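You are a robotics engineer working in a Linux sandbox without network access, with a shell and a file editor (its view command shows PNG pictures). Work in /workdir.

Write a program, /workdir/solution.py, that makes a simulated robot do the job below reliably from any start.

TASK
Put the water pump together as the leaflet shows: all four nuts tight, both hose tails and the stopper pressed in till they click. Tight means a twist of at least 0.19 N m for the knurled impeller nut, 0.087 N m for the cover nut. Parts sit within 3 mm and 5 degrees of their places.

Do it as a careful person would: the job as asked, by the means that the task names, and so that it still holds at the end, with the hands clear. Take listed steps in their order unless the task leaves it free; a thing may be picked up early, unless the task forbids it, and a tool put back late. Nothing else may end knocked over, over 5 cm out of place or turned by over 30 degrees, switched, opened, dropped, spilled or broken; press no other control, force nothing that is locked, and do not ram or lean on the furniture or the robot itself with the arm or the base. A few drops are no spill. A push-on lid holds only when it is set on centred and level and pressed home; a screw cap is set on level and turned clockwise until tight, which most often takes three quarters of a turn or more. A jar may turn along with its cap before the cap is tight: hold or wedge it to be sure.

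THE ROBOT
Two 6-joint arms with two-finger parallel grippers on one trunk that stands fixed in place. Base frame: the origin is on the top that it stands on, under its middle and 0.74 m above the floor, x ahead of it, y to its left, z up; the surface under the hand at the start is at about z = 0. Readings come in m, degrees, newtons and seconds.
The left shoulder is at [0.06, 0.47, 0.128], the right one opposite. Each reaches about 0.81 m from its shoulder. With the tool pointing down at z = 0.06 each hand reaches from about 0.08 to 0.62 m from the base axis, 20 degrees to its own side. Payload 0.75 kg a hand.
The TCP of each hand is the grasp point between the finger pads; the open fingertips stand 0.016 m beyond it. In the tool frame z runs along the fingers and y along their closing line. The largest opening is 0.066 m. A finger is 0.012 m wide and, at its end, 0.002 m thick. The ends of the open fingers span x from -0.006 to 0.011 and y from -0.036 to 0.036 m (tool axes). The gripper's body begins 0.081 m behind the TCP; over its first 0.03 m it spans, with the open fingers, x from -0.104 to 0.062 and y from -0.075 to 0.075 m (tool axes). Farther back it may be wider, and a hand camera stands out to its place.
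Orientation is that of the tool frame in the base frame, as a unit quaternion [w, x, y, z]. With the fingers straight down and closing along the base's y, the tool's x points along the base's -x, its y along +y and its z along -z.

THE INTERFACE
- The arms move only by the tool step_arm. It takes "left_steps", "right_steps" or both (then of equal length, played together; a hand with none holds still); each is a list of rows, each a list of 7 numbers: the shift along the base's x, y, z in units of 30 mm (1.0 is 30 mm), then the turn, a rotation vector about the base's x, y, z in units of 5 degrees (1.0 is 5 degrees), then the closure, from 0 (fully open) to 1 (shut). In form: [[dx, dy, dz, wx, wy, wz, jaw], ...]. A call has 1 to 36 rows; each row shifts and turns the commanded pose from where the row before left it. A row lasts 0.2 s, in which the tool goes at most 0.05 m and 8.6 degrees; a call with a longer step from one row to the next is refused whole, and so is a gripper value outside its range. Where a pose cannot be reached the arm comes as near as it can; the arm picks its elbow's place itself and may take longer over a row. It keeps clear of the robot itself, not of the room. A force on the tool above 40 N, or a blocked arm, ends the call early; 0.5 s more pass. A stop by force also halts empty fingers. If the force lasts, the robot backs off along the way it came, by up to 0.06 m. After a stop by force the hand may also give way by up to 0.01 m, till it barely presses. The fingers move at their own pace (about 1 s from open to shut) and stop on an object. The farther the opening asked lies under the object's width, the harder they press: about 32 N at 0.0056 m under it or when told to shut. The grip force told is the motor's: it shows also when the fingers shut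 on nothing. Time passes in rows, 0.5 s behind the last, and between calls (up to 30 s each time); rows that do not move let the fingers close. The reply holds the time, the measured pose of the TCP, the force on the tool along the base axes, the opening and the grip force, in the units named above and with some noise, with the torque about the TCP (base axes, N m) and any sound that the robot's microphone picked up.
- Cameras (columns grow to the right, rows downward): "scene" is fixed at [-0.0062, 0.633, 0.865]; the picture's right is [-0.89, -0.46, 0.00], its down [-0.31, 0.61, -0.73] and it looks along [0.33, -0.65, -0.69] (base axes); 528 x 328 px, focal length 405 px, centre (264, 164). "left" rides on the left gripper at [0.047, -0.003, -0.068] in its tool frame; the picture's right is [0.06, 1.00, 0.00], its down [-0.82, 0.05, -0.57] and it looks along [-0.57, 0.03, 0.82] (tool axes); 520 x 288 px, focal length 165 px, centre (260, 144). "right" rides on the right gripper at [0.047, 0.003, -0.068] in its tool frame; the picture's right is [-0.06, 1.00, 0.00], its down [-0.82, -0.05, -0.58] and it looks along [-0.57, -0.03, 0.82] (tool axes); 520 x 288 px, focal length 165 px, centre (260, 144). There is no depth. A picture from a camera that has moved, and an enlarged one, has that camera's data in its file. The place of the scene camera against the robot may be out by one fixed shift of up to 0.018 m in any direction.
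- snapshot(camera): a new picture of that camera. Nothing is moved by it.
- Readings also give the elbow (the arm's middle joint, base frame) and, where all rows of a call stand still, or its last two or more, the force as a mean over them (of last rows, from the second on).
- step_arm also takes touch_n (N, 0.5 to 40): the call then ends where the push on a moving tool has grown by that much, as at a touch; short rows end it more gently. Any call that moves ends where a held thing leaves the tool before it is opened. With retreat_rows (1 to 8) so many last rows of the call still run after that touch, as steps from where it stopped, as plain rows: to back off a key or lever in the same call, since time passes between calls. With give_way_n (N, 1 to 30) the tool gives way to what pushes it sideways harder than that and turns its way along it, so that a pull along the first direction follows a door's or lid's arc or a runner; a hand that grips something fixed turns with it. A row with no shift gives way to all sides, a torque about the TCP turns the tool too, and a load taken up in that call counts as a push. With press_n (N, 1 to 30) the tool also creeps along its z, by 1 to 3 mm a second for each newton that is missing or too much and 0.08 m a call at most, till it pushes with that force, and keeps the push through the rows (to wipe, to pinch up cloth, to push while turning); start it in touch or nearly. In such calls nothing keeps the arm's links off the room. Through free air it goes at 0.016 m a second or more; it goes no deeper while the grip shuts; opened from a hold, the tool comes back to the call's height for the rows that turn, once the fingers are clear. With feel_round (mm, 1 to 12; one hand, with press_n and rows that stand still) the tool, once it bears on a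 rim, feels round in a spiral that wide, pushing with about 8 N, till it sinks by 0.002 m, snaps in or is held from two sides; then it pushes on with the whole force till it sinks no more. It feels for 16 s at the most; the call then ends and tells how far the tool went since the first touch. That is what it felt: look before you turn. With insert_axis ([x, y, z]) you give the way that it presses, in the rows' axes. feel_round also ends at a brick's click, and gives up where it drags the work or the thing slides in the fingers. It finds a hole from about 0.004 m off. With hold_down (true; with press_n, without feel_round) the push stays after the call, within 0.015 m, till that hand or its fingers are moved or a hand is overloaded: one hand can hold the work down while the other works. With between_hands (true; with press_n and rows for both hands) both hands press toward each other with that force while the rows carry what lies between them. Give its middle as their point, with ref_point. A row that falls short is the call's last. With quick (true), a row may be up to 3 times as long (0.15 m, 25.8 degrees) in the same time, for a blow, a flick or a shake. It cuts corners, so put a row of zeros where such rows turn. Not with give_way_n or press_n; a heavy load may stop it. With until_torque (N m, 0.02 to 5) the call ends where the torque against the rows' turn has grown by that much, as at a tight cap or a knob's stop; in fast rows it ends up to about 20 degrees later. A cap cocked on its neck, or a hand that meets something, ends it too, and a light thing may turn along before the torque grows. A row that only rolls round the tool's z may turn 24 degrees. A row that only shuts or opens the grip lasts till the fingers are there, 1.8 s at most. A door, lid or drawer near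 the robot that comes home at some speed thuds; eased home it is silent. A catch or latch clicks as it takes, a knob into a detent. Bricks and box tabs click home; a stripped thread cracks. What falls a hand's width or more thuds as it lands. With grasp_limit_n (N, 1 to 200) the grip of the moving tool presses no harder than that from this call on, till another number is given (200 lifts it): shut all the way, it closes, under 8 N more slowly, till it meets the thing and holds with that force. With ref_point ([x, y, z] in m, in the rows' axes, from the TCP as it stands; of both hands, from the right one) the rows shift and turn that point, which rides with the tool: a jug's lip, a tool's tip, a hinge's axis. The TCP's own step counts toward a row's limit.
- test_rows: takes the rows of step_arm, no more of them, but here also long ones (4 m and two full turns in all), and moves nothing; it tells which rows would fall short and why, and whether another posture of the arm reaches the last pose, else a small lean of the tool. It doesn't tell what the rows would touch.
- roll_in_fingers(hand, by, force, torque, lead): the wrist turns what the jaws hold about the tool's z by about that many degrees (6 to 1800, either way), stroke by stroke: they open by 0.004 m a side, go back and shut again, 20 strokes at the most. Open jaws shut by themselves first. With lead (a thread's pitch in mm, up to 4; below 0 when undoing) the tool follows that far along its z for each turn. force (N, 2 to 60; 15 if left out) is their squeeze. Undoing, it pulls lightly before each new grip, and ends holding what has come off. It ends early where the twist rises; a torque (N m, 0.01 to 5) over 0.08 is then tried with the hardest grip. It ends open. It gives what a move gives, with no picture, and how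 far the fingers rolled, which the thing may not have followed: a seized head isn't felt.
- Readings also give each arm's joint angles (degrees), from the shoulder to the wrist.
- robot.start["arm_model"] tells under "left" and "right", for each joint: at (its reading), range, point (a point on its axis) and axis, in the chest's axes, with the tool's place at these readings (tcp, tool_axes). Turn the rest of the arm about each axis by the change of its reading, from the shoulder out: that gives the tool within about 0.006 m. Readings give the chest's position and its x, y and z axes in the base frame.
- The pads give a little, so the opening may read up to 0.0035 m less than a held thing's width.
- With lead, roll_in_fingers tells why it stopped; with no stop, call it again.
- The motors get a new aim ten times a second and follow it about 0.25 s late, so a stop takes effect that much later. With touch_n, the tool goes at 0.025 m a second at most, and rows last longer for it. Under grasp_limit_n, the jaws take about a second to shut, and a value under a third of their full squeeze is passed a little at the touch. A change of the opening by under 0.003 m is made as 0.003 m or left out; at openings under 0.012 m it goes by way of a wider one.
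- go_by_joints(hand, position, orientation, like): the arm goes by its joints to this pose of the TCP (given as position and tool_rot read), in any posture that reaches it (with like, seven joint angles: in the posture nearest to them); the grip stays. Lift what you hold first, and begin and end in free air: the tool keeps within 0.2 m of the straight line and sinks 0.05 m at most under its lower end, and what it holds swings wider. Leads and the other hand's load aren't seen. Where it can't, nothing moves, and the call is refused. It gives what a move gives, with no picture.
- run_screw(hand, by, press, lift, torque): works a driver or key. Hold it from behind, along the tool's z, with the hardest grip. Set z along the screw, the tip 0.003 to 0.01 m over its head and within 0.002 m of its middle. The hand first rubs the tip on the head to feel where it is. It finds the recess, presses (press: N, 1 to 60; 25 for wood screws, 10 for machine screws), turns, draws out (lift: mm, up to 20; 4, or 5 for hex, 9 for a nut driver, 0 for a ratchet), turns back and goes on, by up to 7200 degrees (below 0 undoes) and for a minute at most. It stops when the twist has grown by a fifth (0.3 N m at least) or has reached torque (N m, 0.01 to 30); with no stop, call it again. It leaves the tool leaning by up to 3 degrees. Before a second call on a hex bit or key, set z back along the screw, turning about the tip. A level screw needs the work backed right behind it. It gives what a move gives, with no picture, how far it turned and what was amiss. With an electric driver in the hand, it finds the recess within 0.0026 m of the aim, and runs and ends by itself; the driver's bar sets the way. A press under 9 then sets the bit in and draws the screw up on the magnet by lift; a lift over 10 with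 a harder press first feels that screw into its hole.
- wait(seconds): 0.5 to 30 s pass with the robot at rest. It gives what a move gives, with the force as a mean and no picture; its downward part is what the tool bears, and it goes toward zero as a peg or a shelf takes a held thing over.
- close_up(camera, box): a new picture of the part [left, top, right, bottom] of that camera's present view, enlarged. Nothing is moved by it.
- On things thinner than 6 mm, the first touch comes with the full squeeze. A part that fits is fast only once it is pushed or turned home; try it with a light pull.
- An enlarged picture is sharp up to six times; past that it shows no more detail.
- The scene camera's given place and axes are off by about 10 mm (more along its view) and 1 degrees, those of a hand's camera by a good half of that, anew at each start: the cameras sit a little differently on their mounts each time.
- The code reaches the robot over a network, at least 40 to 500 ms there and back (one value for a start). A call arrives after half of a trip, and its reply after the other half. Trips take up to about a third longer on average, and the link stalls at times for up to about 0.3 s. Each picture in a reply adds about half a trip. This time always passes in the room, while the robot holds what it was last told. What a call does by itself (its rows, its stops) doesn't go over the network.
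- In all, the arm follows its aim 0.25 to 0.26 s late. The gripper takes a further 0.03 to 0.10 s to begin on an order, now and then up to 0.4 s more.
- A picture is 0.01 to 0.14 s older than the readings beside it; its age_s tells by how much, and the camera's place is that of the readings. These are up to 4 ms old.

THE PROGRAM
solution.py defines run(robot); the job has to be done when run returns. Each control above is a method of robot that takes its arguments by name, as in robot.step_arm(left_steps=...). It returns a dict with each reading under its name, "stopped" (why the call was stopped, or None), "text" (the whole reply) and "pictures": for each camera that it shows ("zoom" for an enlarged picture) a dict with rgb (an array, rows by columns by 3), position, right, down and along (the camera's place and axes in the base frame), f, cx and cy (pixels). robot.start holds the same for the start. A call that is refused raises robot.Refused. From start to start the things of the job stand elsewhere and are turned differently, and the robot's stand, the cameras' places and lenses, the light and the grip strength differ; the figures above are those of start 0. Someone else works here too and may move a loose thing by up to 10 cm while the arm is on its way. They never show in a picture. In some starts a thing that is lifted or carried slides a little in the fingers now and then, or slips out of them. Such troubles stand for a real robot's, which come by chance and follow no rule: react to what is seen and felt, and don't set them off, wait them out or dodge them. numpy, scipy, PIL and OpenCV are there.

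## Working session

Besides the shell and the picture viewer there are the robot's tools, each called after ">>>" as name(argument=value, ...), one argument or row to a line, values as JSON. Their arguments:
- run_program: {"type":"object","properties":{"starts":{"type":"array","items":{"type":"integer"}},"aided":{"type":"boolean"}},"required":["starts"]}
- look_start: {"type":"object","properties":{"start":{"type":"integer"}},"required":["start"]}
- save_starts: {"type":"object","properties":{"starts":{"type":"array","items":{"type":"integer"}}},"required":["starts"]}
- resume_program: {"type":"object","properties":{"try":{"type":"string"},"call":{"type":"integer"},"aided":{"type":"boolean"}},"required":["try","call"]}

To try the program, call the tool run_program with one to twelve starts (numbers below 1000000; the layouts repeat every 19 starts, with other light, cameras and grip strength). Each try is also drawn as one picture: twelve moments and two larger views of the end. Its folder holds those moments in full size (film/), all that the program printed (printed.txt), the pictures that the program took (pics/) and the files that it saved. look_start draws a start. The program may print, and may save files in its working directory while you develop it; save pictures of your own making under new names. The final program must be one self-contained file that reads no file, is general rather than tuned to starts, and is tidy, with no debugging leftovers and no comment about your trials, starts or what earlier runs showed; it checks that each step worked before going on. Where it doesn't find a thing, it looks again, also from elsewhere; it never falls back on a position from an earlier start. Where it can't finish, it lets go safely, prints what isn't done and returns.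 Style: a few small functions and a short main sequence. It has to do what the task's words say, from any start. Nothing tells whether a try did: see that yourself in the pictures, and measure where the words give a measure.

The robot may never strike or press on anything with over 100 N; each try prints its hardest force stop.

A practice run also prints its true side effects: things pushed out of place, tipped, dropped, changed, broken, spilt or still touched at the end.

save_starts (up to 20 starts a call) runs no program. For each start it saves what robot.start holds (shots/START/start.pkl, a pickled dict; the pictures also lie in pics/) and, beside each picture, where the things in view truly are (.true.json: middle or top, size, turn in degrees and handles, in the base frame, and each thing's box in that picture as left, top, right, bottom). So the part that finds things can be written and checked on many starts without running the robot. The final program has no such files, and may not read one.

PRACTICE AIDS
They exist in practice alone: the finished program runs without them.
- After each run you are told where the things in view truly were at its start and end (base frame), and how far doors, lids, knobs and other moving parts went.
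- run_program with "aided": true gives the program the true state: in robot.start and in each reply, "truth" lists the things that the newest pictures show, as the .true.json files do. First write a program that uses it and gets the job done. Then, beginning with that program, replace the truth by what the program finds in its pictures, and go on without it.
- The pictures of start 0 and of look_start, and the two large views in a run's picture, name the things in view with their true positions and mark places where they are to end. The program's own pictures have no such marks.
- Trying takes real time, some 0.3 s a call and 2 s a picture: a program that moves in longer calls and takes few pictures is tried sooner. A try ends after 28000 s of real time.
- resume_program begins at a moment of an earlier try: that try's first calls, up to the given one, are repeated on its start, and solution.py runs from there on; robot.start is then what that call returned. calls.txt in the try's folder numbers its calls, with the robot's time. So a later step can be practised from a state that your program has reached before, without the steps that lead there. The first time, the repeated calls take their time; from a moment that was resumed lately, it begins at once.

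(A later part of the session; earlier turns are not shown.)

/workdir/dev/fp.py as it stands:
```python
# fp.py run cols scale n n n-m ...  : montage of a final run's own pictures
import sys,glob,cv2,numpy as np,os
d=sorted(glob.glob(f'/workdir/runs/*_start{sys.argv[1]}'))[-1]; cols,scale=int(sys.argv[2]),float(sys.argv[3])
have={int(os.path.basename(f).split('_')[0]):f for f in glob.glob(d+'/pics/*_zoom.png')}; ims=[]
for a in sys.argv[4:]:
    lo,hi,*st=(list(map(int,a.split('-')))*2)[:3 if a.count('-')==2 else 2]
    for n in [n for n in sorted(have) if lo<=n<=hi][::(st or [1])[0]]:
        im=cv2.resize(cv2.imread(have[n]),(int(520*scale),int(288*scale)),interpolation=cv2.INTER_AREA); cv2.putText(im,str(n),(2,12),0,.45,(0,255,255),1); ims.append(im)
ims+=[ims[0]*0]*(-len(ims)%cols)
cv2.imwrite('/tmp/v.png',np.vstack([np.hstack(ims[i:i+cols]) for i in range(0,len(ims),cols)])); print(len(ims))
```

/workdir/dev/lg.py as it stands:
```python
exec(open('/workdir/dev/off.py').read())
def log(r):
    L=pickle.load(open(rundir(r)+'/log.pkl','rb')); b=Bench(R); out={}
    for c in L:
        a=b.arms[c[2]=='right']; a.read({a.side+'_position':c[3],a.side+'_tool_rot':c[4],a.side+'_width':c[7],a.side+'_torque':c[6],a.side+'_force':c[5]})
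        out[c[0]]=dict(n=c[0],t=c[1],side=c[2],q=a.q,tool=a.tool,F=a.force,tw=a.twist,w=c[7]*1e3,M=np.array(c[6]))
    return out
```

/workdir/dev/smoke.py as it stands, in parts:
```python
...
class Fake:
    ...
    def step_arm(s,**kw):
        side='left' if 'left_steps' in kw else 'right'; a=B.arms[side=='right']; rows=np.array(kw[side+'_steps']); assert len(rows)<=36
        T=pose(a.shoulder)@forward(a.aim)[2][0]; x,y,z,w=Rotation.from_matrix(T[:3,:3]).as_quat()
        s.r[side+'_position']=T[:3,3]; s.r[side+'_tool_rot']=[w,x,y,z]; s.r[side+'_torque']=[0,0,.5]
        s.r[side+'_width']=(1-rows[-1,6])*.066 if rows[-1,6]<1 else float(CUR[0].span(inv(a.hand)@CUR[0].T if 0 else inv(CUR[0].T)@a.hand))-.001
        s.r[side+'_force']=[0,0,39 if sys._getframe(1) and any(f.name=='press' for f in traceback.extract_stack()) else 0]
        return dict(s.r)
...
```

View /tmp/v.png

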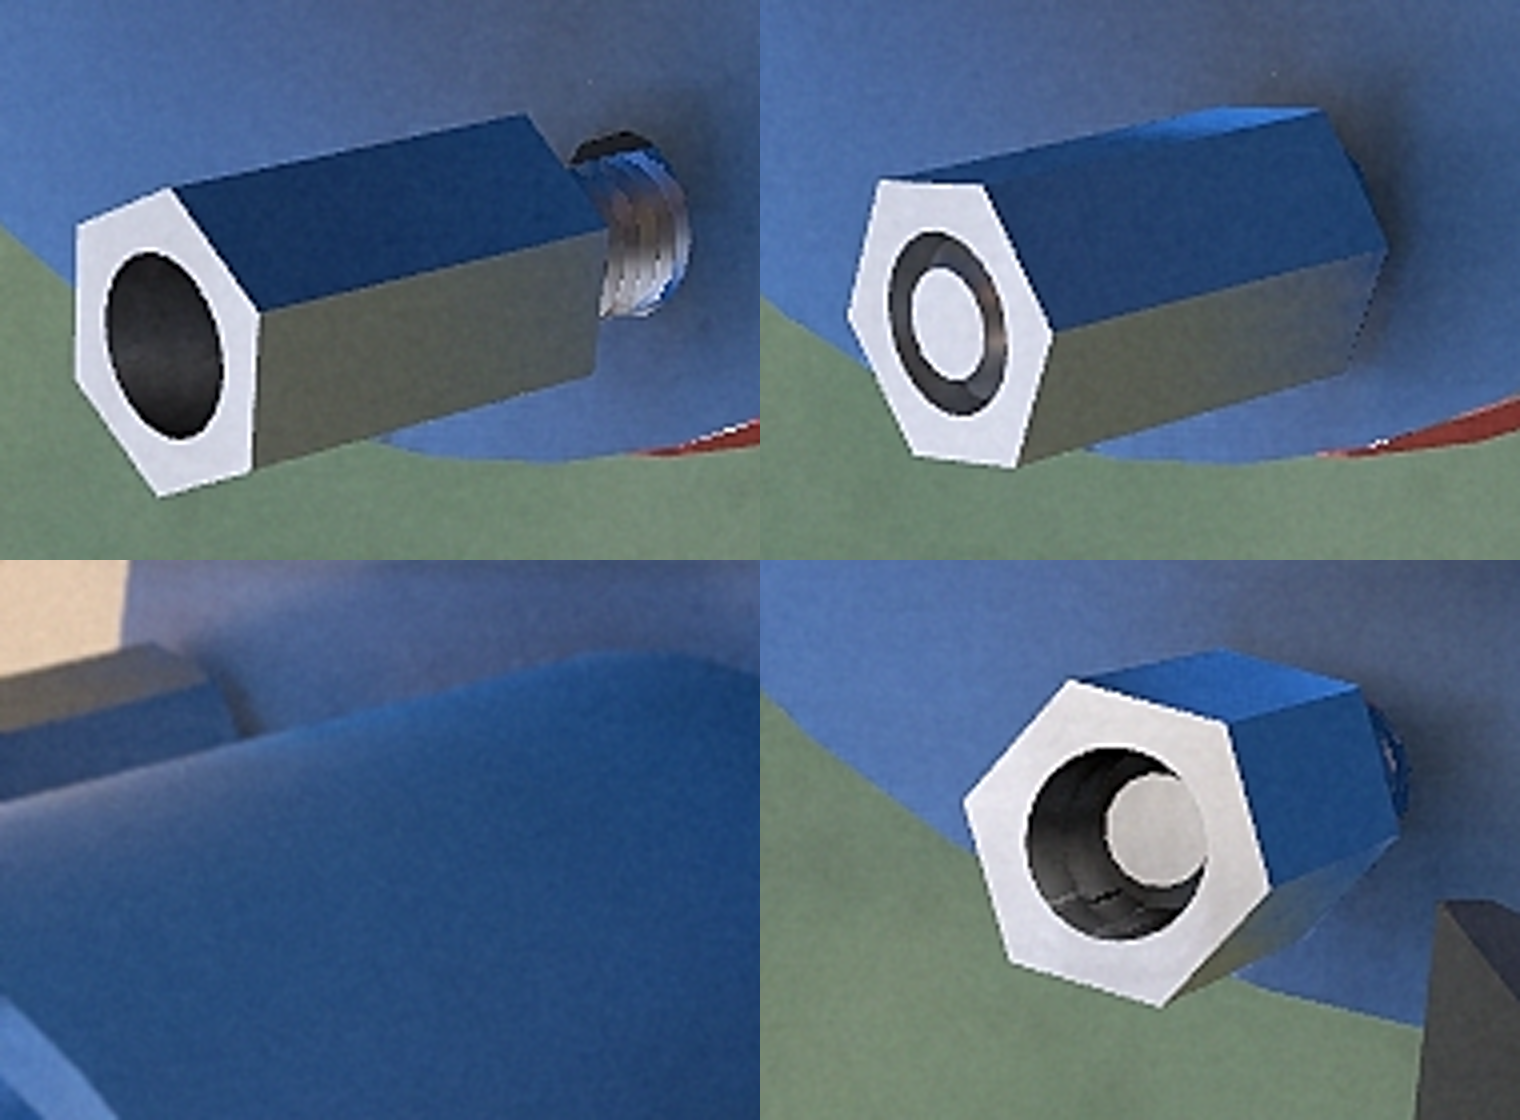

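```bash
cd /workdir; cp solution.py dev/solution_054_final.py; cat runs/054_start308/pics/721_zoom.json; cat > solution.py <<'E'
import numpy as np
from scipy.spatial.transform import Rotation
def run(robot):
    r=robot.start
    side=min(("left","right"),key=lambda s:r[s+"_width"])
    def show(tag,r):
        w,x,y,z=r[side+"_tool_rot"]; R=Rotation.from_quat([x,y,z,w]).as_matrix()
        print(tag,side,np.round(np.array(r[side+"_position"])*1000,1),"F",r[side+"_force"],"Ft",np.round(R.T@r[side+"_force"],1),"Tt",np.round(R.T@r[side+"_torque"],3),"w",r[side+"_width"],"g",r[side+"_grip_force"],"q",r[side+"_joint angles"],r.get("heard"),r["stopped"])
        return R[:,2]
    z=show("start",r); print(z)
    def pic(): robot.close_up(camera=side,box=[200,110,320,176])
    pic()
    op=1-0.0165/0.066
    def go(rows,tag): show(tag,robot.step_arm(**{side+"_steps":rows},grasp_limit_n=200))
    def roll(d,j): 
        n=int(abs(d)/22)+1
        return [[0,0,0,*(z*d/5/n),j]]*n+[[0]*6+[j]]
    for s in range(5):
        go([[0]*6+[op]],"open"); pic()
        go(roll(-48,op),"back"); pic()
        go([[0]*6+[1]],"shut"); pic()
        for k in range(6):
            go(roll(8,1),f"r{k}")
        pic()
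E
```

```text
{"position": [0.3659, 0.0331, 0.283], "right": [-0.2312, 0.9126, -0.3372], "down": [0.9152, 0.3216, 0.2431], "along": [0.3303, -0.2523, -0.9095], "f": 911.5, "cx": 251.7, "cy": 332.3, "age_s": 0.027}
```

>>> resume_program(
  try="054_start308",
  call=699,
)

```text
start 308: the program ran to its end; ended at 1567 s after 66 calls; force stops 1, the hardest at 40 N; side effects: wet end nut1 is still touched; picture: runs/055_start308/film.png
truly, at the start (base frame, m): ceramic seal ring middle [0.187, 0.091, 0.01], turned -71.0 degrees; sprung shaft seal middle [0.475, 0.133, 0.019], turned 104.0 degrees; brass impeller middle [0.193, 0.277, 0.016], turned 17.0 degrees; pump gasket middle [0.4, 0.245, 0.026], turned -90.0 degrees; pump cover middle [0.367, -0.337, 0.046], turned -117.0 degrees; inlet strainer middle [0.247, 0.118, 0.028], turned -87.0 degrees; knurled impeller nut middle [0.298, 0.315, 0.018], turned -40.0 degrees; cover nut middle [0.477, -0.01, 0.017], turned -175.0 degrees; cover nut middle [0.338, -0.185, 0.017], turned -174.0 degrees; cover nut middle [0.412, -0.2, 0.017], turned -174.0 degrees; black hose tail middle [0.202, -0.341, 0.025], turned 148.0 degrees; orange hose tail middle [0.227, 0.028, 0.026], turned -175.0 degrees; priming stopper middle [0.204, -0.075, 0.019], turned -119.0 degrees; gasket rest middle [0.4, 0.245, 0.018], turned -90.0 degrees; pump motor middle [0.33, 0.0, 0.098], turned -90.0 degrees; pump leaflet middle [0.644, 0.13, 0.145], turned -90.0 degrees
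truly, at the end (base frame, m): sprung shaft seal middle [0.33, -0.001, 0.153], turned 74.0 degrees; brass impeller middle [0.33, -0.001, 0.166], turned 131.0 degrees; pump gasket middle [0.331, 0.0, 0.139], turned -91.0 degrees; pump cover middle [0.33, 0.001, 0.174], turned -90.0 degrees; inlet strainer middle [0.247, 0.118, 0.028], turned -87.0 degrees; knurled impeller nut middle [0.33, 0.0, 0.179], turned 12.0 degrees; cover nut middle [0.477, -0.01, 0.017], turned -175.0 degrees; cover nut middle [0.379, 0.0, 0.157], turned 73.0 degrees; cover nut middle [0.412, -0.2, 0.017], turned -174.0 degrees; black hose tail middle [0.202, -0.341, 0.025], turned 148.0 degrees; orange hose tail middle [0.227, 0.027, 0.026], turned -175.0 degrees; priming stopper middle [0.204, -0.075, 0.019], turned -119.0 degrees; pump motor middle [0.33, 0.0, 0.098], turned -90.0 degrees; pump work board middle [0.475, 0.0, 0.006], turned -90.0 degrees; nut driver middle [0.5, -0.2, 0.027], turned -90.0 degrees; gasket rest middle [0.4, 0.245, 0.018], turned -90.0 degrees
, 26.7, 92.3, 79.9] None None
r0 left [388.1   9.8 173.5] F [12.6, -8.1, 13.1] Ft [ -2.7 -15.7 -11.9] Tt [-0.859  0.04  -0.216] w 0.0114 g 33.1 q [45.3, 41.7, 0.0, 40.8, 26.9, 92.0, 72.5] None None
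r1 left [388.3   9.  173.6] F [6.0, -5.3, 5.3] Ft [-2.4 -8.3 -4.3] Tt [-0.767  0.134 -0.265] w 0.012 g 32.8 q [45.3, 41.8, 0.0, 40.8, 27.0, 91.8, 64.5] None None
r2 left [388.8   8.6 173.5] F [8.8, -7.0, 7.9] Ft [ -5.2 -10.9  -6.6] Tt [-0.801  0.161 -0.257] w 0.0126 g 32.7 q [45.4, 41.8, 0.0, 40.8, 26.9, 91.6, 56.4] None None
r3 left [388.8   8.  173.7] F [11.2, -8.9, 12.7] Ft [ -7.7 -13.8 -10.8] Tt [-0.854  0.191 -0.274] w 0.0132 g 32.6 q [45.3, 41.7, 0.0, 41.0, 27.3, 91.3, 48.3] None None
r4 left [388.8   7.2 173.9] F [0.0, -2.2, 0.9] Ft [-0.2 -2.4  0.1] Tt [-0.705  0.193 -0.228] w 0.0135 g 33.6 q [45.3, 41.7, 0.0, 41.1, 27.4, 91.1, 40.6] None None
r5 left [388.4   6.7 173.9] F [3.0, -6.9, 1.8] Ft [-4.6 -6.2  0.3] Tt [-0.75   0.215 -0.226] w 0.0141 g 33.3 q [45.3, 41.7, 0.0, 41.1, 27.5, 91.0, 32.4] None None
open left [387.8   6.5 173.9] F [1.2, -1.2, 0.4] Ft [-1.4 -1.  -0.2] Tt [ 0.193 -0.21   0.014] w 0.0165 g 0.0 q [45.4, 41.7, 0.0, 41.1, 27.5, 91.0, 31.6] None None
back left [387.1   8.4 175. ] F [-5.5, 5.9, -1.7] Ft [1.1 8.1 0.7] Tt [ 0.032 -0.082  0.077] w 0.0165 g 0.2 q [45.5, 41.7, 0.0, 40.7, 26.9, 91.8, 79.3] None None
shut left [386.7  10.  174.6] F [-14.9, 16.0, 0.5] Ft [ 4.8 21.2 -2.5] Tt [-0.111 -0.074 -0.083] w 0.0108 g 32.5 q [45.5, 41.7, 0.0, 40.7, 26.8, 92.3, 79.9] None None
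r0 left [387.    9.5 174.5] F [7.9, -4.4, 8.9] Ft [-1.7 -9.4 -8.3] Tt [-0.837  0.067 -0.211] w 0.0114 g 32.4 q [45.4, 41.7, 0.0, 40.8, 26.9, 92.1, 72.3] None None
r1 left [387.2   9.1 174.3] F [-1.1, 2.2, 0.3] Ft [ 0.6  2.3 -0.8] Tt [-0.682  0.218 -0.247] w 0.012 g 32.4 q [45.4, 41.7, 0.0, 40.8, 27.0, 91.9, 64.7] None None
r2 left [387.3   8.3 174.6] F [2.9, -1.9, 5.0] Ft [-1.  -4.  -4.5] Tt [-0.728  0.192 -0.277] w 0.0126 g 32.9 q [45.4, 41.7, 0.0, 40.8, 27.0, 91.8, 56.7] None None
r3 left [387.3   7.8 174.9] F [2.6, -1.1, 2.7] Ft [-1.8 -2.2 -2.7] Tt [-0.625  0.138 -0.179] w 0.0129 g 33.0 q [45.4, 41.7, 0.0, 40.8, 27.1, 91.7, 48.3] None None
r4 left [387.4   7.4 175. ] F [10.7, -7.6, 11.7] Ft [ -9.2 -11.  -10.2] Tt [-0.693  0.251 -0.17 ] w 0.0132 g 32.6 q [45.4, 41.7, 0.0, 40.8, 27.3, 91.6, 39.9] None None
r5 left [387.4   7.  175.3] F [10.0, -8.2, 12.3] Ft [-10.  -10.6 -10.3] Tt [-0.633  0.345 -0.123] w 0.0135 g 32.8 q [45.4, 41.7, 0.0, 40.8, 27.5, 91.5, 32.0] None None
```

```bash
cd /workdir; cp dev/solution_054_final.py solution.py; cut -c1-150 runs/055_start308/printed.txt | head -30; python3 dev/fp.py 308 4 0.7 0-2000; ls runs/055_start308/pics | head
```

```text
start left [387.7   7.4 177.4] F [-12.9, 11.3, 1.3] Ft [15.7  6.6 -2.2] Tt [-0.097 -0.14  -0.103] w 0.0129 g 33.1 q [45.3, 41.3, 0.0, 41.1, 27.6, 91.2
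[-0.26091713 -0.39525747 -0.8807348 ]
open left [387.5   7.6 177.2] F [-8.5, 9.8, -3.1] Ft [10.5  8.1  1.1] Tt [ 0.153 -0.101  0.02 ] w 0.0171 g 0.1 q [45.4, 41.3, 0.0, 41.1, 27.4, 91.3, 3
back left [387.2   8.6 177.1] F [-5.9, 4.8, -0.8] Ft [2.2 7.3 0.4] Tt [-0.068 -0.03   0.041] w 0.0171 g 0.1 q [45.5, 41.6, 0.0, 40.5, 26.9, 92.0, 79.6
shut left [387.1  10.3 176.6] F [-8.5, 13.3, -0.3] Ft [ 0.6 15.6 -2.5] Tt [-0.068 -0.033 -0.07 ] w 0.0105 g 32.7 q [45.4, 41.6, 0.0, 40.5, 26.7, 92.4,
r0 left [387.4   9.9 176.9] F [6.5, -3.0, 8.5] Ft [-1.2 -7.5 -8.1] Tt [-0.741  0.052 -0.151] w 0.0111 g 33.4 q [45.4, 41.6, 0.0, 40.5, 26.9, 92.3, 72.
r1 left [387.5   9.6 177.1] F [-2.9, 5.8, 4.3] Ft [ 2.9  4.9 -5.3] Tt [-0.521  0.114 -0.217] w 0.0114 g 33.4 q [45.3, 41.4, 0.0, 40.8, 27.2, 91.9, 64.
r2 left [387.6   9.  177.2] F [6.9, -4.8, 10.4] Ft [-2.8 -9.3 -9.2] Tt [-0.671  0.227 -0.193] w 0.012 g 33.1 q [45.3, 41.4, 0.0, 40.8, 27.2, 91.8, 56.
r3 left [387.6   8.6 177.5] F [2.1, 1.0, 7.4] Ft [-0.  -2.  -7.5] Tt [-0.589  0.221 -0.182] w 0.012 g 33.0 q [45.3, 41.4, 0.0, 40.8, 27.3, 91.7, 48.4]
r4 left [387.7   8.1 177.8] F [-12.9, 14.4, 0.0] Ft [14.9 12.2 -2.2] Tt [-0.073 -0.101 -0.139] w 0.0123 g 33.2 q [45.3, 41.6, 0.0, 40.5, 27.4, 91.8, 4
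r5 left [387.6   7.7 178.1] F [-1.6, 3.0, 5.6] Ft [ 3.2 -0.2 -5.7] Tt [-0.537  0.239 -0.132] w 0.0126 g 33.0 q [45.3, 41.6, 0.0, 40.5, 27.5, 91.8, 32.
open left [387.8   7.2 176.4] F [6.0, -5.1, 4.6] Ft [-6.5 -5.2 -3.6] Tt [-0.039  0.283 -0.013] w 0.0165 g 0.1 q [45.4, 41.5, 0.0, 40.8, 27.3, 91.4, 31
back left [387.9   8.7 176.7] F [-14.0, 16.6, -6.8] Ft [ 0.9 22.5  3.3] Tt [ 0.204 -0.005  0.042] w 0.0168 g 1.3 q [45.4, 41.6, 0.0, 40.6, 26.9, 91.8,
shut left [387.6  10.6 176.1] F [-13.2, 17.4, 0.1] Ft [ 2.7 21.5 -3.1] Tt [-0.098 -0.08  -0.03 ] w 0.0105 g 33.6 q [45.4, 41.6, 0.0, 40.6, 26.7, 92.4,
r0 left [387.9  10.1 176.4] F [-4.5, 6.7, 2.1] Ft [ 2.4  7.3 -3.2] Tt [-0.506 -0.048 -0.258] w 0.0111 g 32.9 q [45.3, 41.6, 0.0, 40.6, 26.9, 92.2, 72.
r1 left [388.1   9.6 176.5] F [5.7, -2.9, 9.2] Ft [-1.2 -7.1 -8.5] Tt [-0.684  0.134 -0.208] w 0.0114 g 33.2 q [45.3, 41.6, 0.0, 40.6, 27.0, 92.0, 64.
r2 left [388.4   9.  177. ] F [12.2, -9.2, 13.2] Ft [ -6.5 -15.4 -11.3] Tt [-0.675  0.17  -0.183] w 0.012 g 32.9 q [45.3, 41.4, 0.0, 41.0, 27.1, 91.6,
r3 left [388.2   8.4 177.2] F [4.0, -2.8, 9.0] Ft [-1.6 -6.3 -7.9] Tt [-0.631  0.153 -0.165] w 0.0123 g 33.4 q [45.3, 41.4, 0.0, 40.9, 27.2, 91.5, 48.
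r4 left [388.1   7.9 177.6] F [-7.9, 8.0, 0.6] Ft [ 9.1  6.5 -1.6] Tt [-0.219 -0.133 -0.147] w 0.0123 g 33.2 q [45.3, 41.4, 0.0, 40.9, 27.3, 91.4, 40.
r5 left [387.9   7.3 178. ] F [-3.1, 2.0, 1.0] Ft [ 3.7  0.7 -0.9] Tt [-0.194 -0.185 -0.096] w 0.0126 g 33.0 q [45.3, 41.2, 0.0, 41.2, 27.5, 91.1, 32.
open left [386.6   7.9 176.9] F [5.2, -5.1, 4.8] Ft [-5.8 -5.5 -3.6] Tt [-0.229  0.215 -0.033] w 0.0165 g 0.1 q [45.4, 41.2, 0.0, 41.4, 27.4, 91.3, 31
back left [387.4   8.2 176.1] F [4.4, -2.5, 4.9] Ft [-0.3 -5.4 -4.5] Tt [-0.267  0.109  0.041] w 0.0165 g 0.1 q [45.5, 41.4, 0.0, 41.0, 27.0, 91.6, 79
shut left [387.   10.2 175.5] F [-10.8, 14.4, 0.1] Ft [ 2.1 17.7 -2.6] Tt [-0.017  0.008 -0.043] w 0.0105 g 33.3 q [45.4, 41.4, 0.0, 41.0, 26.8, 92.0,
r0 left [387.2   9.8 175.8] F [-6.9, 9.1, -0.5] Ft [ 2.6 11.1 -1.2] Tt [-0.68   0.035 -0.211] w 0.0111 g 32.9 q [45.4, 41.5, 0.0, 40.9, 26.9, 92.0, 72
r1 left [387.5   9.4 176.3] F [-14.5, 14.9, -0.7] Ft [ 9.6 18.4 -1.2] Tt [-0.041  0.02  -0.192] w 0.0117 g 33.0 q [45.4, 41.6, 0.0, 40.7, 27.0, 92.0, 
r2 left [387.7   8.9 176.6] F [-2.6, 5.2, 2.2] Ft [ 2.7  4.6 -3.2] Tt [-0.536  0.184 -0.193] w 0.012 g 32.8 q [45.4, 41.9, 0.0, 39.9, 27.0, 92.4, 56.6
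r3 left [387.8   8.3 176.9] F [3.4, -0.9, 7.3] Ft [-1.3 -3.8 -7. ] Tt [-0.653  0.222 -0.171] w 0.0123 g 33.3 q [45.3, 41.9, 0.0, 40.1, 27.4, 92.2, 48.
r4 left [387.8   7.9 177.2] F [10.7, -8.4, 12.3] Ft [ -9.1 -12.  -10.4] Tt [-0.648  0.266 -0.182] w 0.0126 g 32.9 q [45.3, 41.9, 0.0, 40.1, 27.5, 92.1
r5 left [387.8   7.5 177.4] F [0.7, 0.1, 5.5] Ft [ 0.2 -2.2 -5.1] Tt [-0.521  0.189 -0.152] w 0.0126 g 33.3 q [45.3, 41.8, 0.0, 40.2, 27.6, 92.0, 32.4
open left [387.6   7.  175.5] F [5.9, -5.9, 4.7] Ft [-6.6 -6.  -3.4] Tt [-0.108  0.267 -0.051] w 0.0168 g 0.0 q [45.4, 41.8, 0.0, 40.6, 27.4, 91.6, 31
24
760_zoom.json
760_zoom.png
762_zoom.json
762_zoom.png
764_zoom.json
764_zoom.png
766_zoom.json
766_zoom.png
773_zoom.json
773_zoom.png
```

View /tmp/v.png

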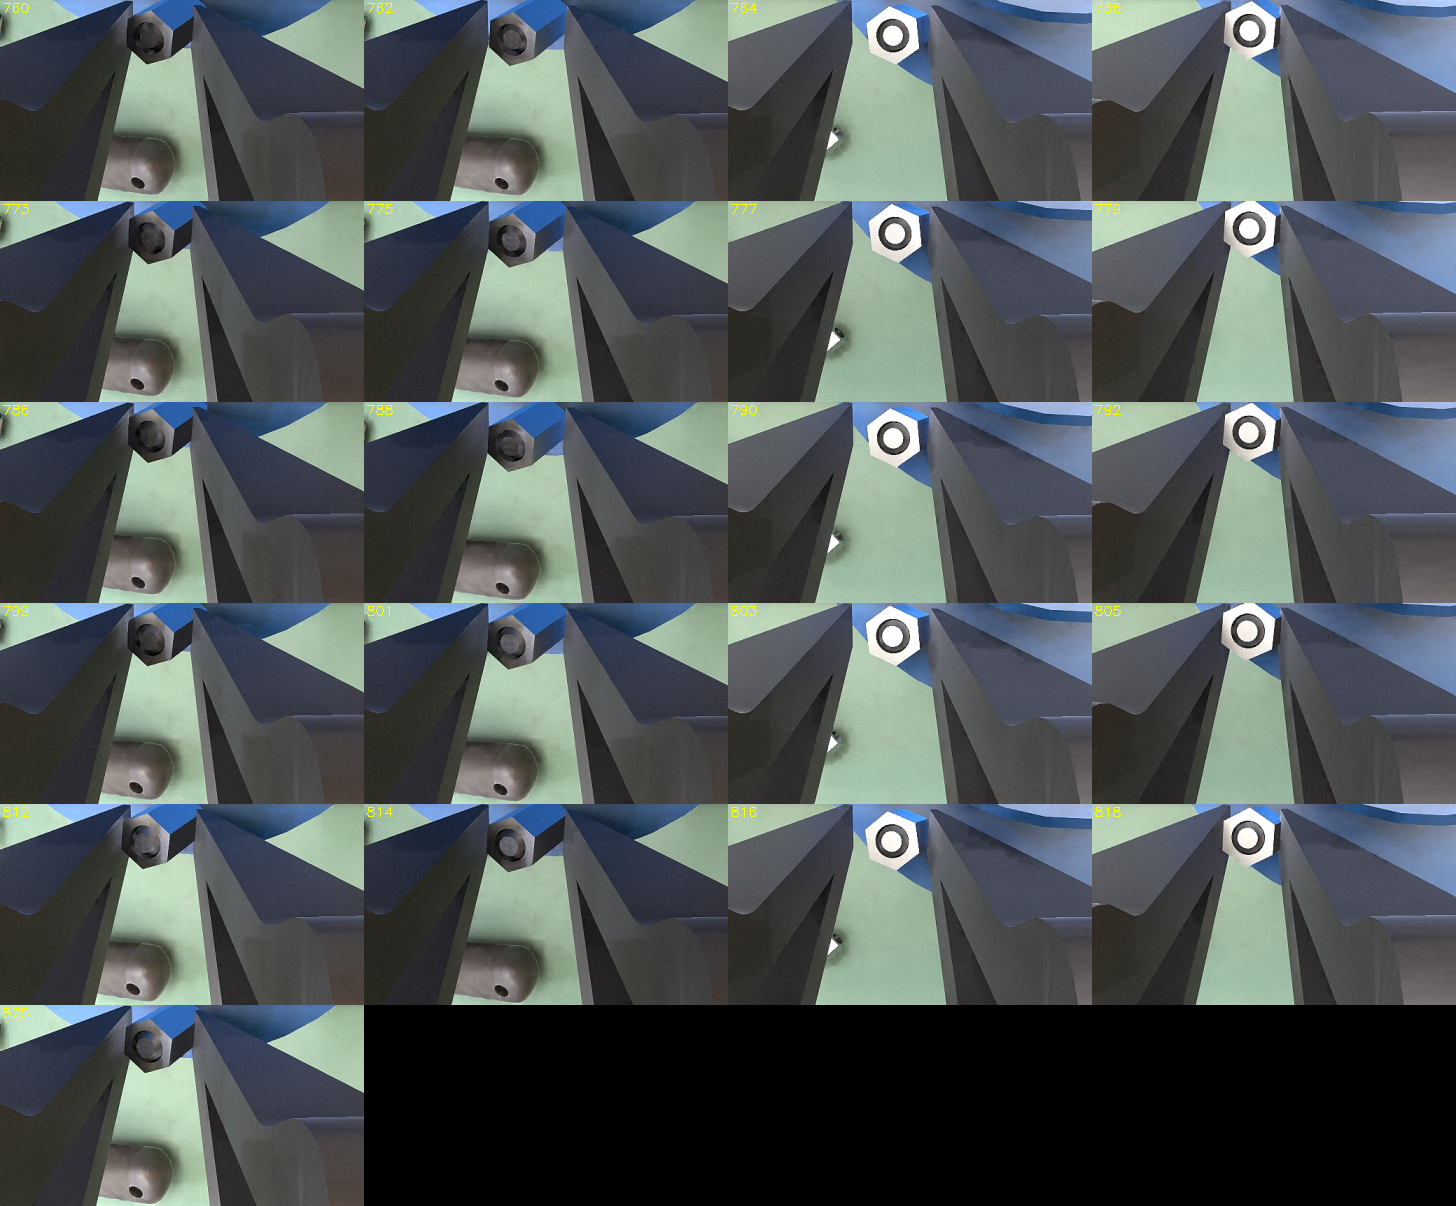

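```bash
cd /workdir; ls runs | grep -E '^05[23]' | tr '\n' ' '; cat dev/build.py | head -60; ls dev; grep -n -i -E 'stroke_plan|tighten' runs/053_start*/printed.txt | head -8 | cut -c1-260
```

```text
052_start212 052_start213 052_start214 052_start215 052_start216 052_start217 052_start218 052_start220 052_start223 052_start224 052_start230 052_start249 053_start232 053_start233 053_start236 053_start238 053_start239 053_start244 053_start245 053_start246 053_start247 053_start251 053_start258 053_start268 # usage: build.py final | build.py dev [ck.pkl|-] [extra.py]
import sys,glob,base64,zlib,pickle
src=''.join(open(f).read() for f in sorted(glob.glob('/workdir/src/*.py')))
if sys.argv[1]=='dev':
    ck='None'
    if len(sys.argv)>2 and sys.argv[2]!='-':
        raw=open(sys.argv[2],'rb').read(); ck='pickle.loads(zlib.decompress(base64.b64decode(%r)))'%base64.b64encode(zlib.compress(raw)); print('resume at call',pickle.loads(raw)['n'])
    src+=open('/workdir/dev/start0.py').read()+'\nCK=%s\n'%ck+open('/workdir/dev/harness.py').read()
    for f in sys.argv[3:]: src+=open(f).read() if f.endswith('.py') else f+'\n'
compile(src,'solution.py','exec'); open('/workdir/solution.py','w').write(src); print(len(src.splitlines()),'lines')
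armerr.pkl
armfit.py
build.py
collect.py
common.py
cornertest.py
dbg.py
drop.py
e1.py
e2.py
e3.py
e4.py
e5.py
e6.py
endcheck.py
evalfind.py
fp.py
harness.py
lagfit.py
lg.py
m1.py
m2.py
m3.py
m4.py
m5.py
m6.py
m7.py
m8.py
m9.py
meas_cover.py
meas_fing.py
meas_motor.py
meas_parts.py
mk.sh
mont.py
mpics.py
nutlog.py
off.py
ov
pics.py
plan2.py
plan3.py
plantest.py
plot.py
repfind.py
routetest.py
selfcol.py
showlog.py
smoke.py
solution_054_final.py
src_046
src_047
src_047b
src_048
src_049
src_050
src_053
src_054
src_old
start0.py
sub.py
taketest.py
tightcheck.py
tools.py
tr
truths.pkl
vis0.py
xlib.py
```

```bash
cd /workdir; cat dev/harness.py dev/nutlog.py dev/tightcheck.py dev/off.py; ls runs/053_start232 | head -30 | tr '\n' ' '
```

```text
np.set_printoptions(precision=1,suppress=True,linewidth=200)
cv2.setNumThreads(1)
TN={'motor':'pump motor','ceramic ring':'ceramic seal ring','shaft seal':'sprung shaft seal','impeller':'brass impeller','impeller nut':'knurled impeller nut','gasket':'pump gasket','cover':'pump cover','cover nut':'cover nut','black hose tail':'black hose tail','orange hose tail':'orange hose tail','stopper':'priming stopper','strainer':'inlet strainer'}
class D: n=0; t=0; depth=0; trace=[]; calls=[]; shots=[]; view=None; truth=[]; bench=None; stat={}; t0=time.time(); fails=[]; used=[]; sounds=[]
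def LOG(*a): D.trace.append('%4d %s%s'%(D.n,' '*D.depth,' '.join(str(x) for x in a)))
class Abort(BaseException): pass
class Skip(Abort): pass
MAXCALLS,MAXREAL,MAXPART=3000,7000,700; D.n0=0
class Counted:
    def __init__(s,r,start): s.r=r; s.start=start; s.Refused=r.Refused
    def __getattr__(s,k):
        f=getattr(s.r,k)
        def call(**kw):
            if D.n>MAXCALLS or time.time()-D.t0>MAXREAL: raise Abort
            if D.n-D.n0>MAXPART: D.n0=D.n; raise Skip
            D.n+=1; out=f(**kw); D.t=out.get('t',D.t)
            if out.get('stopped'): LOG('STOP',k,out['stopped'])
            if k=='close_up': D.truth=out.get('truth') or []
            else:
                side='left' if 'left_steps' in kw or kw.get('hand')=='left' else 'right'
                D.calls.append((D.n,D.t,side,*[out[side+'_'+x] for x in('position','tool_rot','force','torque','width')]))
                ex=[l for l in out['text'].split('\n') if l.strip() and not l.startswith(('left_','right_','chest','t:','truth','left joints','right joints','stopped','stops so far'))]
                if k=='go_by_joints': D.stat['anchor']=D.stat.get('anchor',0)+1
                if ex and k!='go_by_joints': LOG('TEXT',' / '.join(ex)[:200],'')
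            return out
        return call
SHAPES={id(v):k for k,v in list(globals().items()) if isinstance(v,Shape)}
_view=Arm.view
def view_(s,*a):
    v=_view(s,*a); v.rec=dict(n=D.n,side=s.side,jpg=cv2.imencode('.jpg',v.rgb[...,::-1],[cv2.IMWRITE_JPEG_QUALITY,90])[1],f=v.f,cx=v.centre[0]+.5,cy=v.centre[1]+.5,T=v.T,q=v.q,hand=s.hand,fingers=v.fingers,fits={},truth=[{k:t[k] for k in('name','centre','yaw','tilt')} for t in D.truth if 'centre' in t],tag='')
    D.shots.append(v.rec); D.view=v; return v
Arm.view=view_
_fit=fit
def fit(views,shape,*a,**k):
    T,s=_fit(views,shape,*a,**k); r=views[0].rec; nm=SHAPES.get(id(shape))
    if nm and s>=r['fits'].get(nm,(0,0))[1]: r['fits'][nm]=(T,s); r['screens']=[(SHAPES[id(x)],y) for x,y in views[0].screens]
    return T,s
def true_off(th,T):
    c=[t for t in D.truth if t['name']==TN[th.name.rstrip('123 ')]]
    if not c or th.name=='motor': return ''
    m=carry(T,th.shape.middle); t=min(c,key=lambda t:norm(m-t['centre'])); return 'true%s tilt %d/%d'%(np.round((t['centre']-m)*1e3).astype(int),t['tilt'],angle(T[:3,2],UP))
def show(x):
    if isinstance(x,Thing): return x.name
    if isinstance(x,Arm): return x.side[0]
    if isinstance(x,Blob): return f'{x.place[:2]*1e3} {x.area:.0f} {x.tints[0]}'
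    if isinstance(x,(float,np.floating)): return '%.3g'%x
    if isinstance(x,(int,bool,np.bool_)): return str(x)
    if isinstance(x,np.ndarray) and x.shape==(3,): return str(x*(1e3 if 0<np.abs(x).max()<.7 and x[2]!=0 else 1))
    return ''
def wrap(name,after=None,block=False,owner=None):
    f=getattr(owner,name) if owner else globals().get(name)
    if not f: return
    def g(*a,**k):
        head=name+' '+' '.join(filter(None,map(show,a))); D.stat[name]=D.stat.get(name,0)+1
        if block: LOG(head); D.depth+=1
        n0=len(D.calls)
        try: r=f(*a,**k)
        except Exception as e:
            if not hasattr(e,'seen'):
                e.seen=1; LOG('!!',name,repr(e)); D.fails.append(f'{D.n}:{name}')
                if not isinstance(e,(Failed,GiveUp)): LOG(traceback.format_exc()[-900:])
            raise
        finally: D.depth-=block
        D.used=D.calls[n0:]
        if after:
            t=after(r,*a)
            if t is not None: LOG('=' if block else head,t)
        return r
    setattr(owner,name,g) if owner else globals().update({name:g})
def _sight(r,b,a,th,*x):
    D.view.rec['tag']=f'{th.name} {r[1]:.2f}'; return f'{r[1]:.2f} {gap(th.T,r[0])[:5]} {true_off(th,r[0])}'
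def _seat(r,b,a,th,*x):
    s=max(f[1] for f in D.view.rec['fits'].values()); D.view.rec['tag']=f'seat {th.name} {s:.2f}'; return f'{s:.2f} {gap(th.place,th.T)[:5]} {true_off(th,th.T)}'
def _rec(r,v,th,blob):
    if r[0]<.3: return
    v.rec['tag']+=f' {th.name[:9]} {r[0]:.2f}'; return f'{r[0]:.2f} {carry(r[1],th.shape.middle)*1e3} {true_off(th,r[1])}'
def _plan(w,b,th,*x): return "NO WAY" if w is None else f"{w.arm.side} lean {angle((th.T@w.grip)[:3,2],-UP):.0f}/{angle(((th.place if w.spot is None else w.spot)@w.grip)[:3,2],-UP):.0f} tip {w.grip[:3,3]*1e3} open {w.opening*1e3:.0f}{' slew'*(not np.allclose(w.approach,w.grip))}{'' if w.spot is None else ' RELAY %s'%(w.spot[:3,3]*1e3)}"
wrap('sight',_sight); wrap('see_on_seat',_seat); wrap('recognise',_rec); wrap('plan',_plan)
wrap('probe',lambda r,b,a,th,s:f'{r} {gap(th.place,a.hand@a.hold)[:5]-[0,0,th.entry,0,0]} F{a.force}')
wrap('arrive',lambda r,a,T,p=np.eye(4),*x:f'{gap(a.hand@p,T@p)[:3]} x{len(D.used)}',owner=Arm); wrap('shut',lambda r,a,*x:'%.1f'%(a.width*1e3),owner=Arm)
wrap('touch_down',lambda r,a,*x:' '.join('%.1f/%.0f'%(c[3][2]*1e3,c[5][2]) for c in D.used))
wrap('tighten',lambda r,a,*x:f'{r} '+' '.join('%d'%round(100*c[6][2]) for c in D.used)[-260:],True)
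wrap('press',lambda r,*x:f'{r} '+' '.join('%.1f/%.0f'%(c[3][2]*1e3,c[5][2]) for c in D.used[-14:]),True)
wrap('screw',lambda r,*x:f'{r} z '+' '.join('%.0f'%(c[3][2]*1e3) for c in D.used[::3]),True); wrap('stroke_plan',lambda r,*x:f'{r[0].side} lean {angle(r[1][:3,2],-UP):.0f} stroke {r[2]}'); wrap('press_plan',lambda r,*x:f'{r[0].side} lean {angle(r[1][:3,2],-UP):.0f}'); wrap('sight_motor',lambda r,*x:'%.2f'%r[1])
wrap('get_bearings',lambda r,b,*x:f"motor {b.motor.T[:3,3]*1e3} yaw {bearing(b.motor.T[:2,0]):.1f} leaflet {carry(inv(b.site),b.leaflet[0][:3,3])*1e3} {b.leaflet[2][1]:.3f} trims {b.arms[0].trim} {b.arms[1].trim}",True)
wrap('note_clutter',lambda r,b,*x:f"balls {len(b.balls)} board {np.array(b.board[1])*1e3} {np.array(b.board[2])*1e3} scores {[round(float(t.score),2) for t in b.things]}")
for _n in 'pick put_on set_down secure sweep examine come_clear line_up release inspect calibrate seek_on_pump rake'.split(): wrap(_n,None,True)
for _n in 'locate check_hold find_again fetch turn take_view find_leaflet find_motor'.split(): wrap(_n)
wrap('travel',owner=Bench); wrap('line',owner=Arm); wrap('play',owner=Arm); wrap('learn_lens',owner=Arm)
def checkpoint(b,tag):
    A=[{k:(v.name if isinstance(v,Thing) else v) for k,v in vars(a).items() if k not in('robot','reply','other')} for a in b.arms]
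    st=dict(n=D.n,arms=A,things={t.name:{k:getattr(t,k) for k in('T','mounted','score')} for t in [b.motor,*b.things]},
            rest={k:v for k,v in vars(b).items() if k not in('arms','motor','things')},rng=RNG.bit_generator.state)
    st['rest']['ground']=st['rest']['ground'][::8].astype(np.float32)
    pickle.dump(st,open(f'ck_{tag}.pkl','wb')); LOG('CK',tag,'t',D.t,'real',int(time.time()-D.t0)); dump(False)
def restore(b,st):
    by={t.name:t for t in [b.motor,*b.things]}
    for k,v in st['things'].items(): vars(by[k]).update(v)
    for a,d in zip(b.arms,st['arms']): vars(a).update(d); a.held=by.get(a.held)
    vars(b).update(st['rest']); D.n=st['n']; RNG.bit_generator.state=st['rng']
def dump(all=True):
    open('trace.txt','w').write('\n'.join(D.trace)+'\n')
    if all:
        for i in range(0,len(D.shots),400): pickle.dump(D.shots[i:i+400],open(f'shots{i//400}.pkl','wb'))
        pickle.dump(D.calls,open('log.pkl','wb'))
_install,_bearings,_survey,_run=install,get_bearings,survey,run
SUMMARY=[]; SKIP=set(); UNTIL=99; D.skip=0
def get_bearings(b,*a):
    D.bench=b
    if CK: restore(b,CK); SKIP.update(t.name for t in b.things if t.mounted); D.skip=bool(b.board); D.n0=D.n
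    else: _bearings(b,*a); D.n0=D.n; checkpoint(b,'cal')
def survey(b,*a,**k):
    if not D.skip: _survey(b,*a,**k)
    D.skip=0
def install(b,th,*a):
    i=b.things.index(th)
    if th.name in SKIP or i>UNTIL: return
    D.n0=D.n; checkpoint(b,str(i)); LOG('####',th.name); D.stat.clear(); D.fails.clear()
    try: _install(b,th,*a)
    except (Skip,Failed,GiveUp):
        SUMMARY.append('SKIP'); LOG('SKIPPED')
        if i in(4,5) or b.bumps>5: raise Abort
        if i<3: SKIP.update(t.name for t in b.things[:4])
        if i==10: SKIP.add('strainer')
        th.fallen=False
        for arm in b.arms:
            with suppress(Failed): come_clear(b,arm)
    finally: SUMMARY.append(f"{i}:"+''.join(f"{c}{D.stat[k]}" for c,k in zip('kpPs',('pick','probe','press','screw')) if D.stat.get(k,0)>(c=='k'))+(f'!{len(D.fails)}'*bool(D.fails)))
def run(robot):
    try: _run(Counted(robot,START0 if CK else robot.start))
    except Abort: SUMMARY.append('ABORT')
    except Exception: LOG(traceback.format_exc()); print(traceback.format_exc()[-400:])
    print(' '.join(SUMMARY),'real',int(time.time()-D.t0)); LOG('SUMMARY',*SUMMARY); dump()
exec(open('/workdir/dev/lg.py').read())
import sys
run,tag=sys.argv[1:3]; L=log(run); b=bench_at(run,tag); th=b.things[int(tag)]; print('seat',th.place[:3,3]*1e3)
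for r in sys.argv[3:]:
  lo,hi,*st=map(int,r.split('-'))
  for n in range(lo,hi+1,*st):
    if n in L: c=L[n]; a=b.arms[c['side']=='right']; T=a.hands(c['q'])[0]; print(n,'nut in hand',np.round(carry(inv(T),carry(th.place,[0,0,.016]))*1e3,1),np.round(c['q']).astype(int),np.round(c['F']@T[:3,:3]).astype(int),'w %.1f tw %.2f'%(c['w'],c['tw']))
_tighten=tighten
def tighten(arm,nut,stroke):
    ok=_tighten(arm,nut,stroke)
    def yaw():
        m=carry(nut.place,nut.shape.middle); _view(arm,m,.02)
        c=[t for t in D.truth if t['name']==TN[nut.name.rstrip('123 ')] and norm(m-t['centre'])<.025]
        return c[0]['yaw'] if c else np.nan
    if ok:
        y0=yaw(); turned=stroke/2
        for k in range(3):
            arm.play(new_grip(arm,nut,turned),grasp_limit_n=200); s=f'{arm.twist*100:.0f}/{(y0-yaw()+90)%360-90:.0f}'
            for turned in range(5,31,5):
                tw=turn(arm,nut,arm.roll_rows(5),200); s+=f' {tw*100:.0f}/{(y0-yaw()+90)%360-90:.0f}'
                if creep(arm)>4 or tw>nut.thread.twist*3: break
            LOG('CHECK',nut.name,s)
        arm.play(arm.jaw_row(nut.width + PLAY) + arm.roll_rows(stroke / 2 - turned))
    return ok
import glob
for f in sorted(glob.glob('/workdir/src/*.py')): exec(open(f).read())
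exec(open('/workdir/dev/tools.py').read())
def rundir(run): return sorted(glob.glob(f'/workdir/runs/{run}') or glob.glob(f'/workdir/runs/*_start{run}'))[-1]
class shots(dict):
    def __init__(self,run):
        for f in sorted(glob.glob(rundir(run)+'/shots?.pkl')): self.update({s['n']:s for s in pickle.load(open(f,'rb'))})
    def __getitem__(self,n):
        s=dict(self.get(n)); s['rgb']=cv2.imdecode(s['jpg'],1)[...,::-1].copy(); v=View(s,s['T'],s['fingers']); v.rec=s; v.screens=[(globals()[k],T) for k,T in s.get('screens',[])]; return v
exec(open('/workdir/dev/start0.py').read()); np.set_printoptions(precision=2,suppress=True,linewidth=170)
class R: start=START0
def bench_at(run,tag):
    st=pickle.load(open(rundir(run)+f'/ck_{tag}.pkl','rb')); b=Bench(R); by={t.name:t for t in [b.motor,*b.things]}
    for k,v in st['things'].items(): vars(by[k]).update(v)
    for a,d in zip(b.arms,st['arms']): vars(a).update(d); a.held=by.get(a.held)
    vars(b).update(st['rest']); return b
def ck(run,tag): return pickle.load(open(f'/workdir/runs/{run}/ck_{tag}.pkl','rb'))
def survey_data(run):
    d=pickle.load(open(f'/workdir/runs/{run}/survey.pkl','rb')); V=[]
    for o in d['views']:
        o['rgb']=cv2.imdecode(o['jpg'],1); v=View(o,o['T'],o['fingers']); v.kind=o['kind']; v.truth=o.get('truth'); v.of=o.get('of'); v.side=o['side']; v.run=run; V.append(v)
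    return d,V
RUNS=[f'042_start{i}' for i in range(20,32) if i!=27]
calls.txt ck_0.pkl ck_1.pkl ck_10.pkl ck_11.pkl ck_12.pkl ck_2.pkl ck_3.pkl ck_4.pkl ck_5.pkl ck_6.pkl ck_7.pkl ck_8.pkl ck_9.pkl ck_cal.pkl film film.png log.pkl pics printed.txt shots0.pkl solution.py trace.txt 
```

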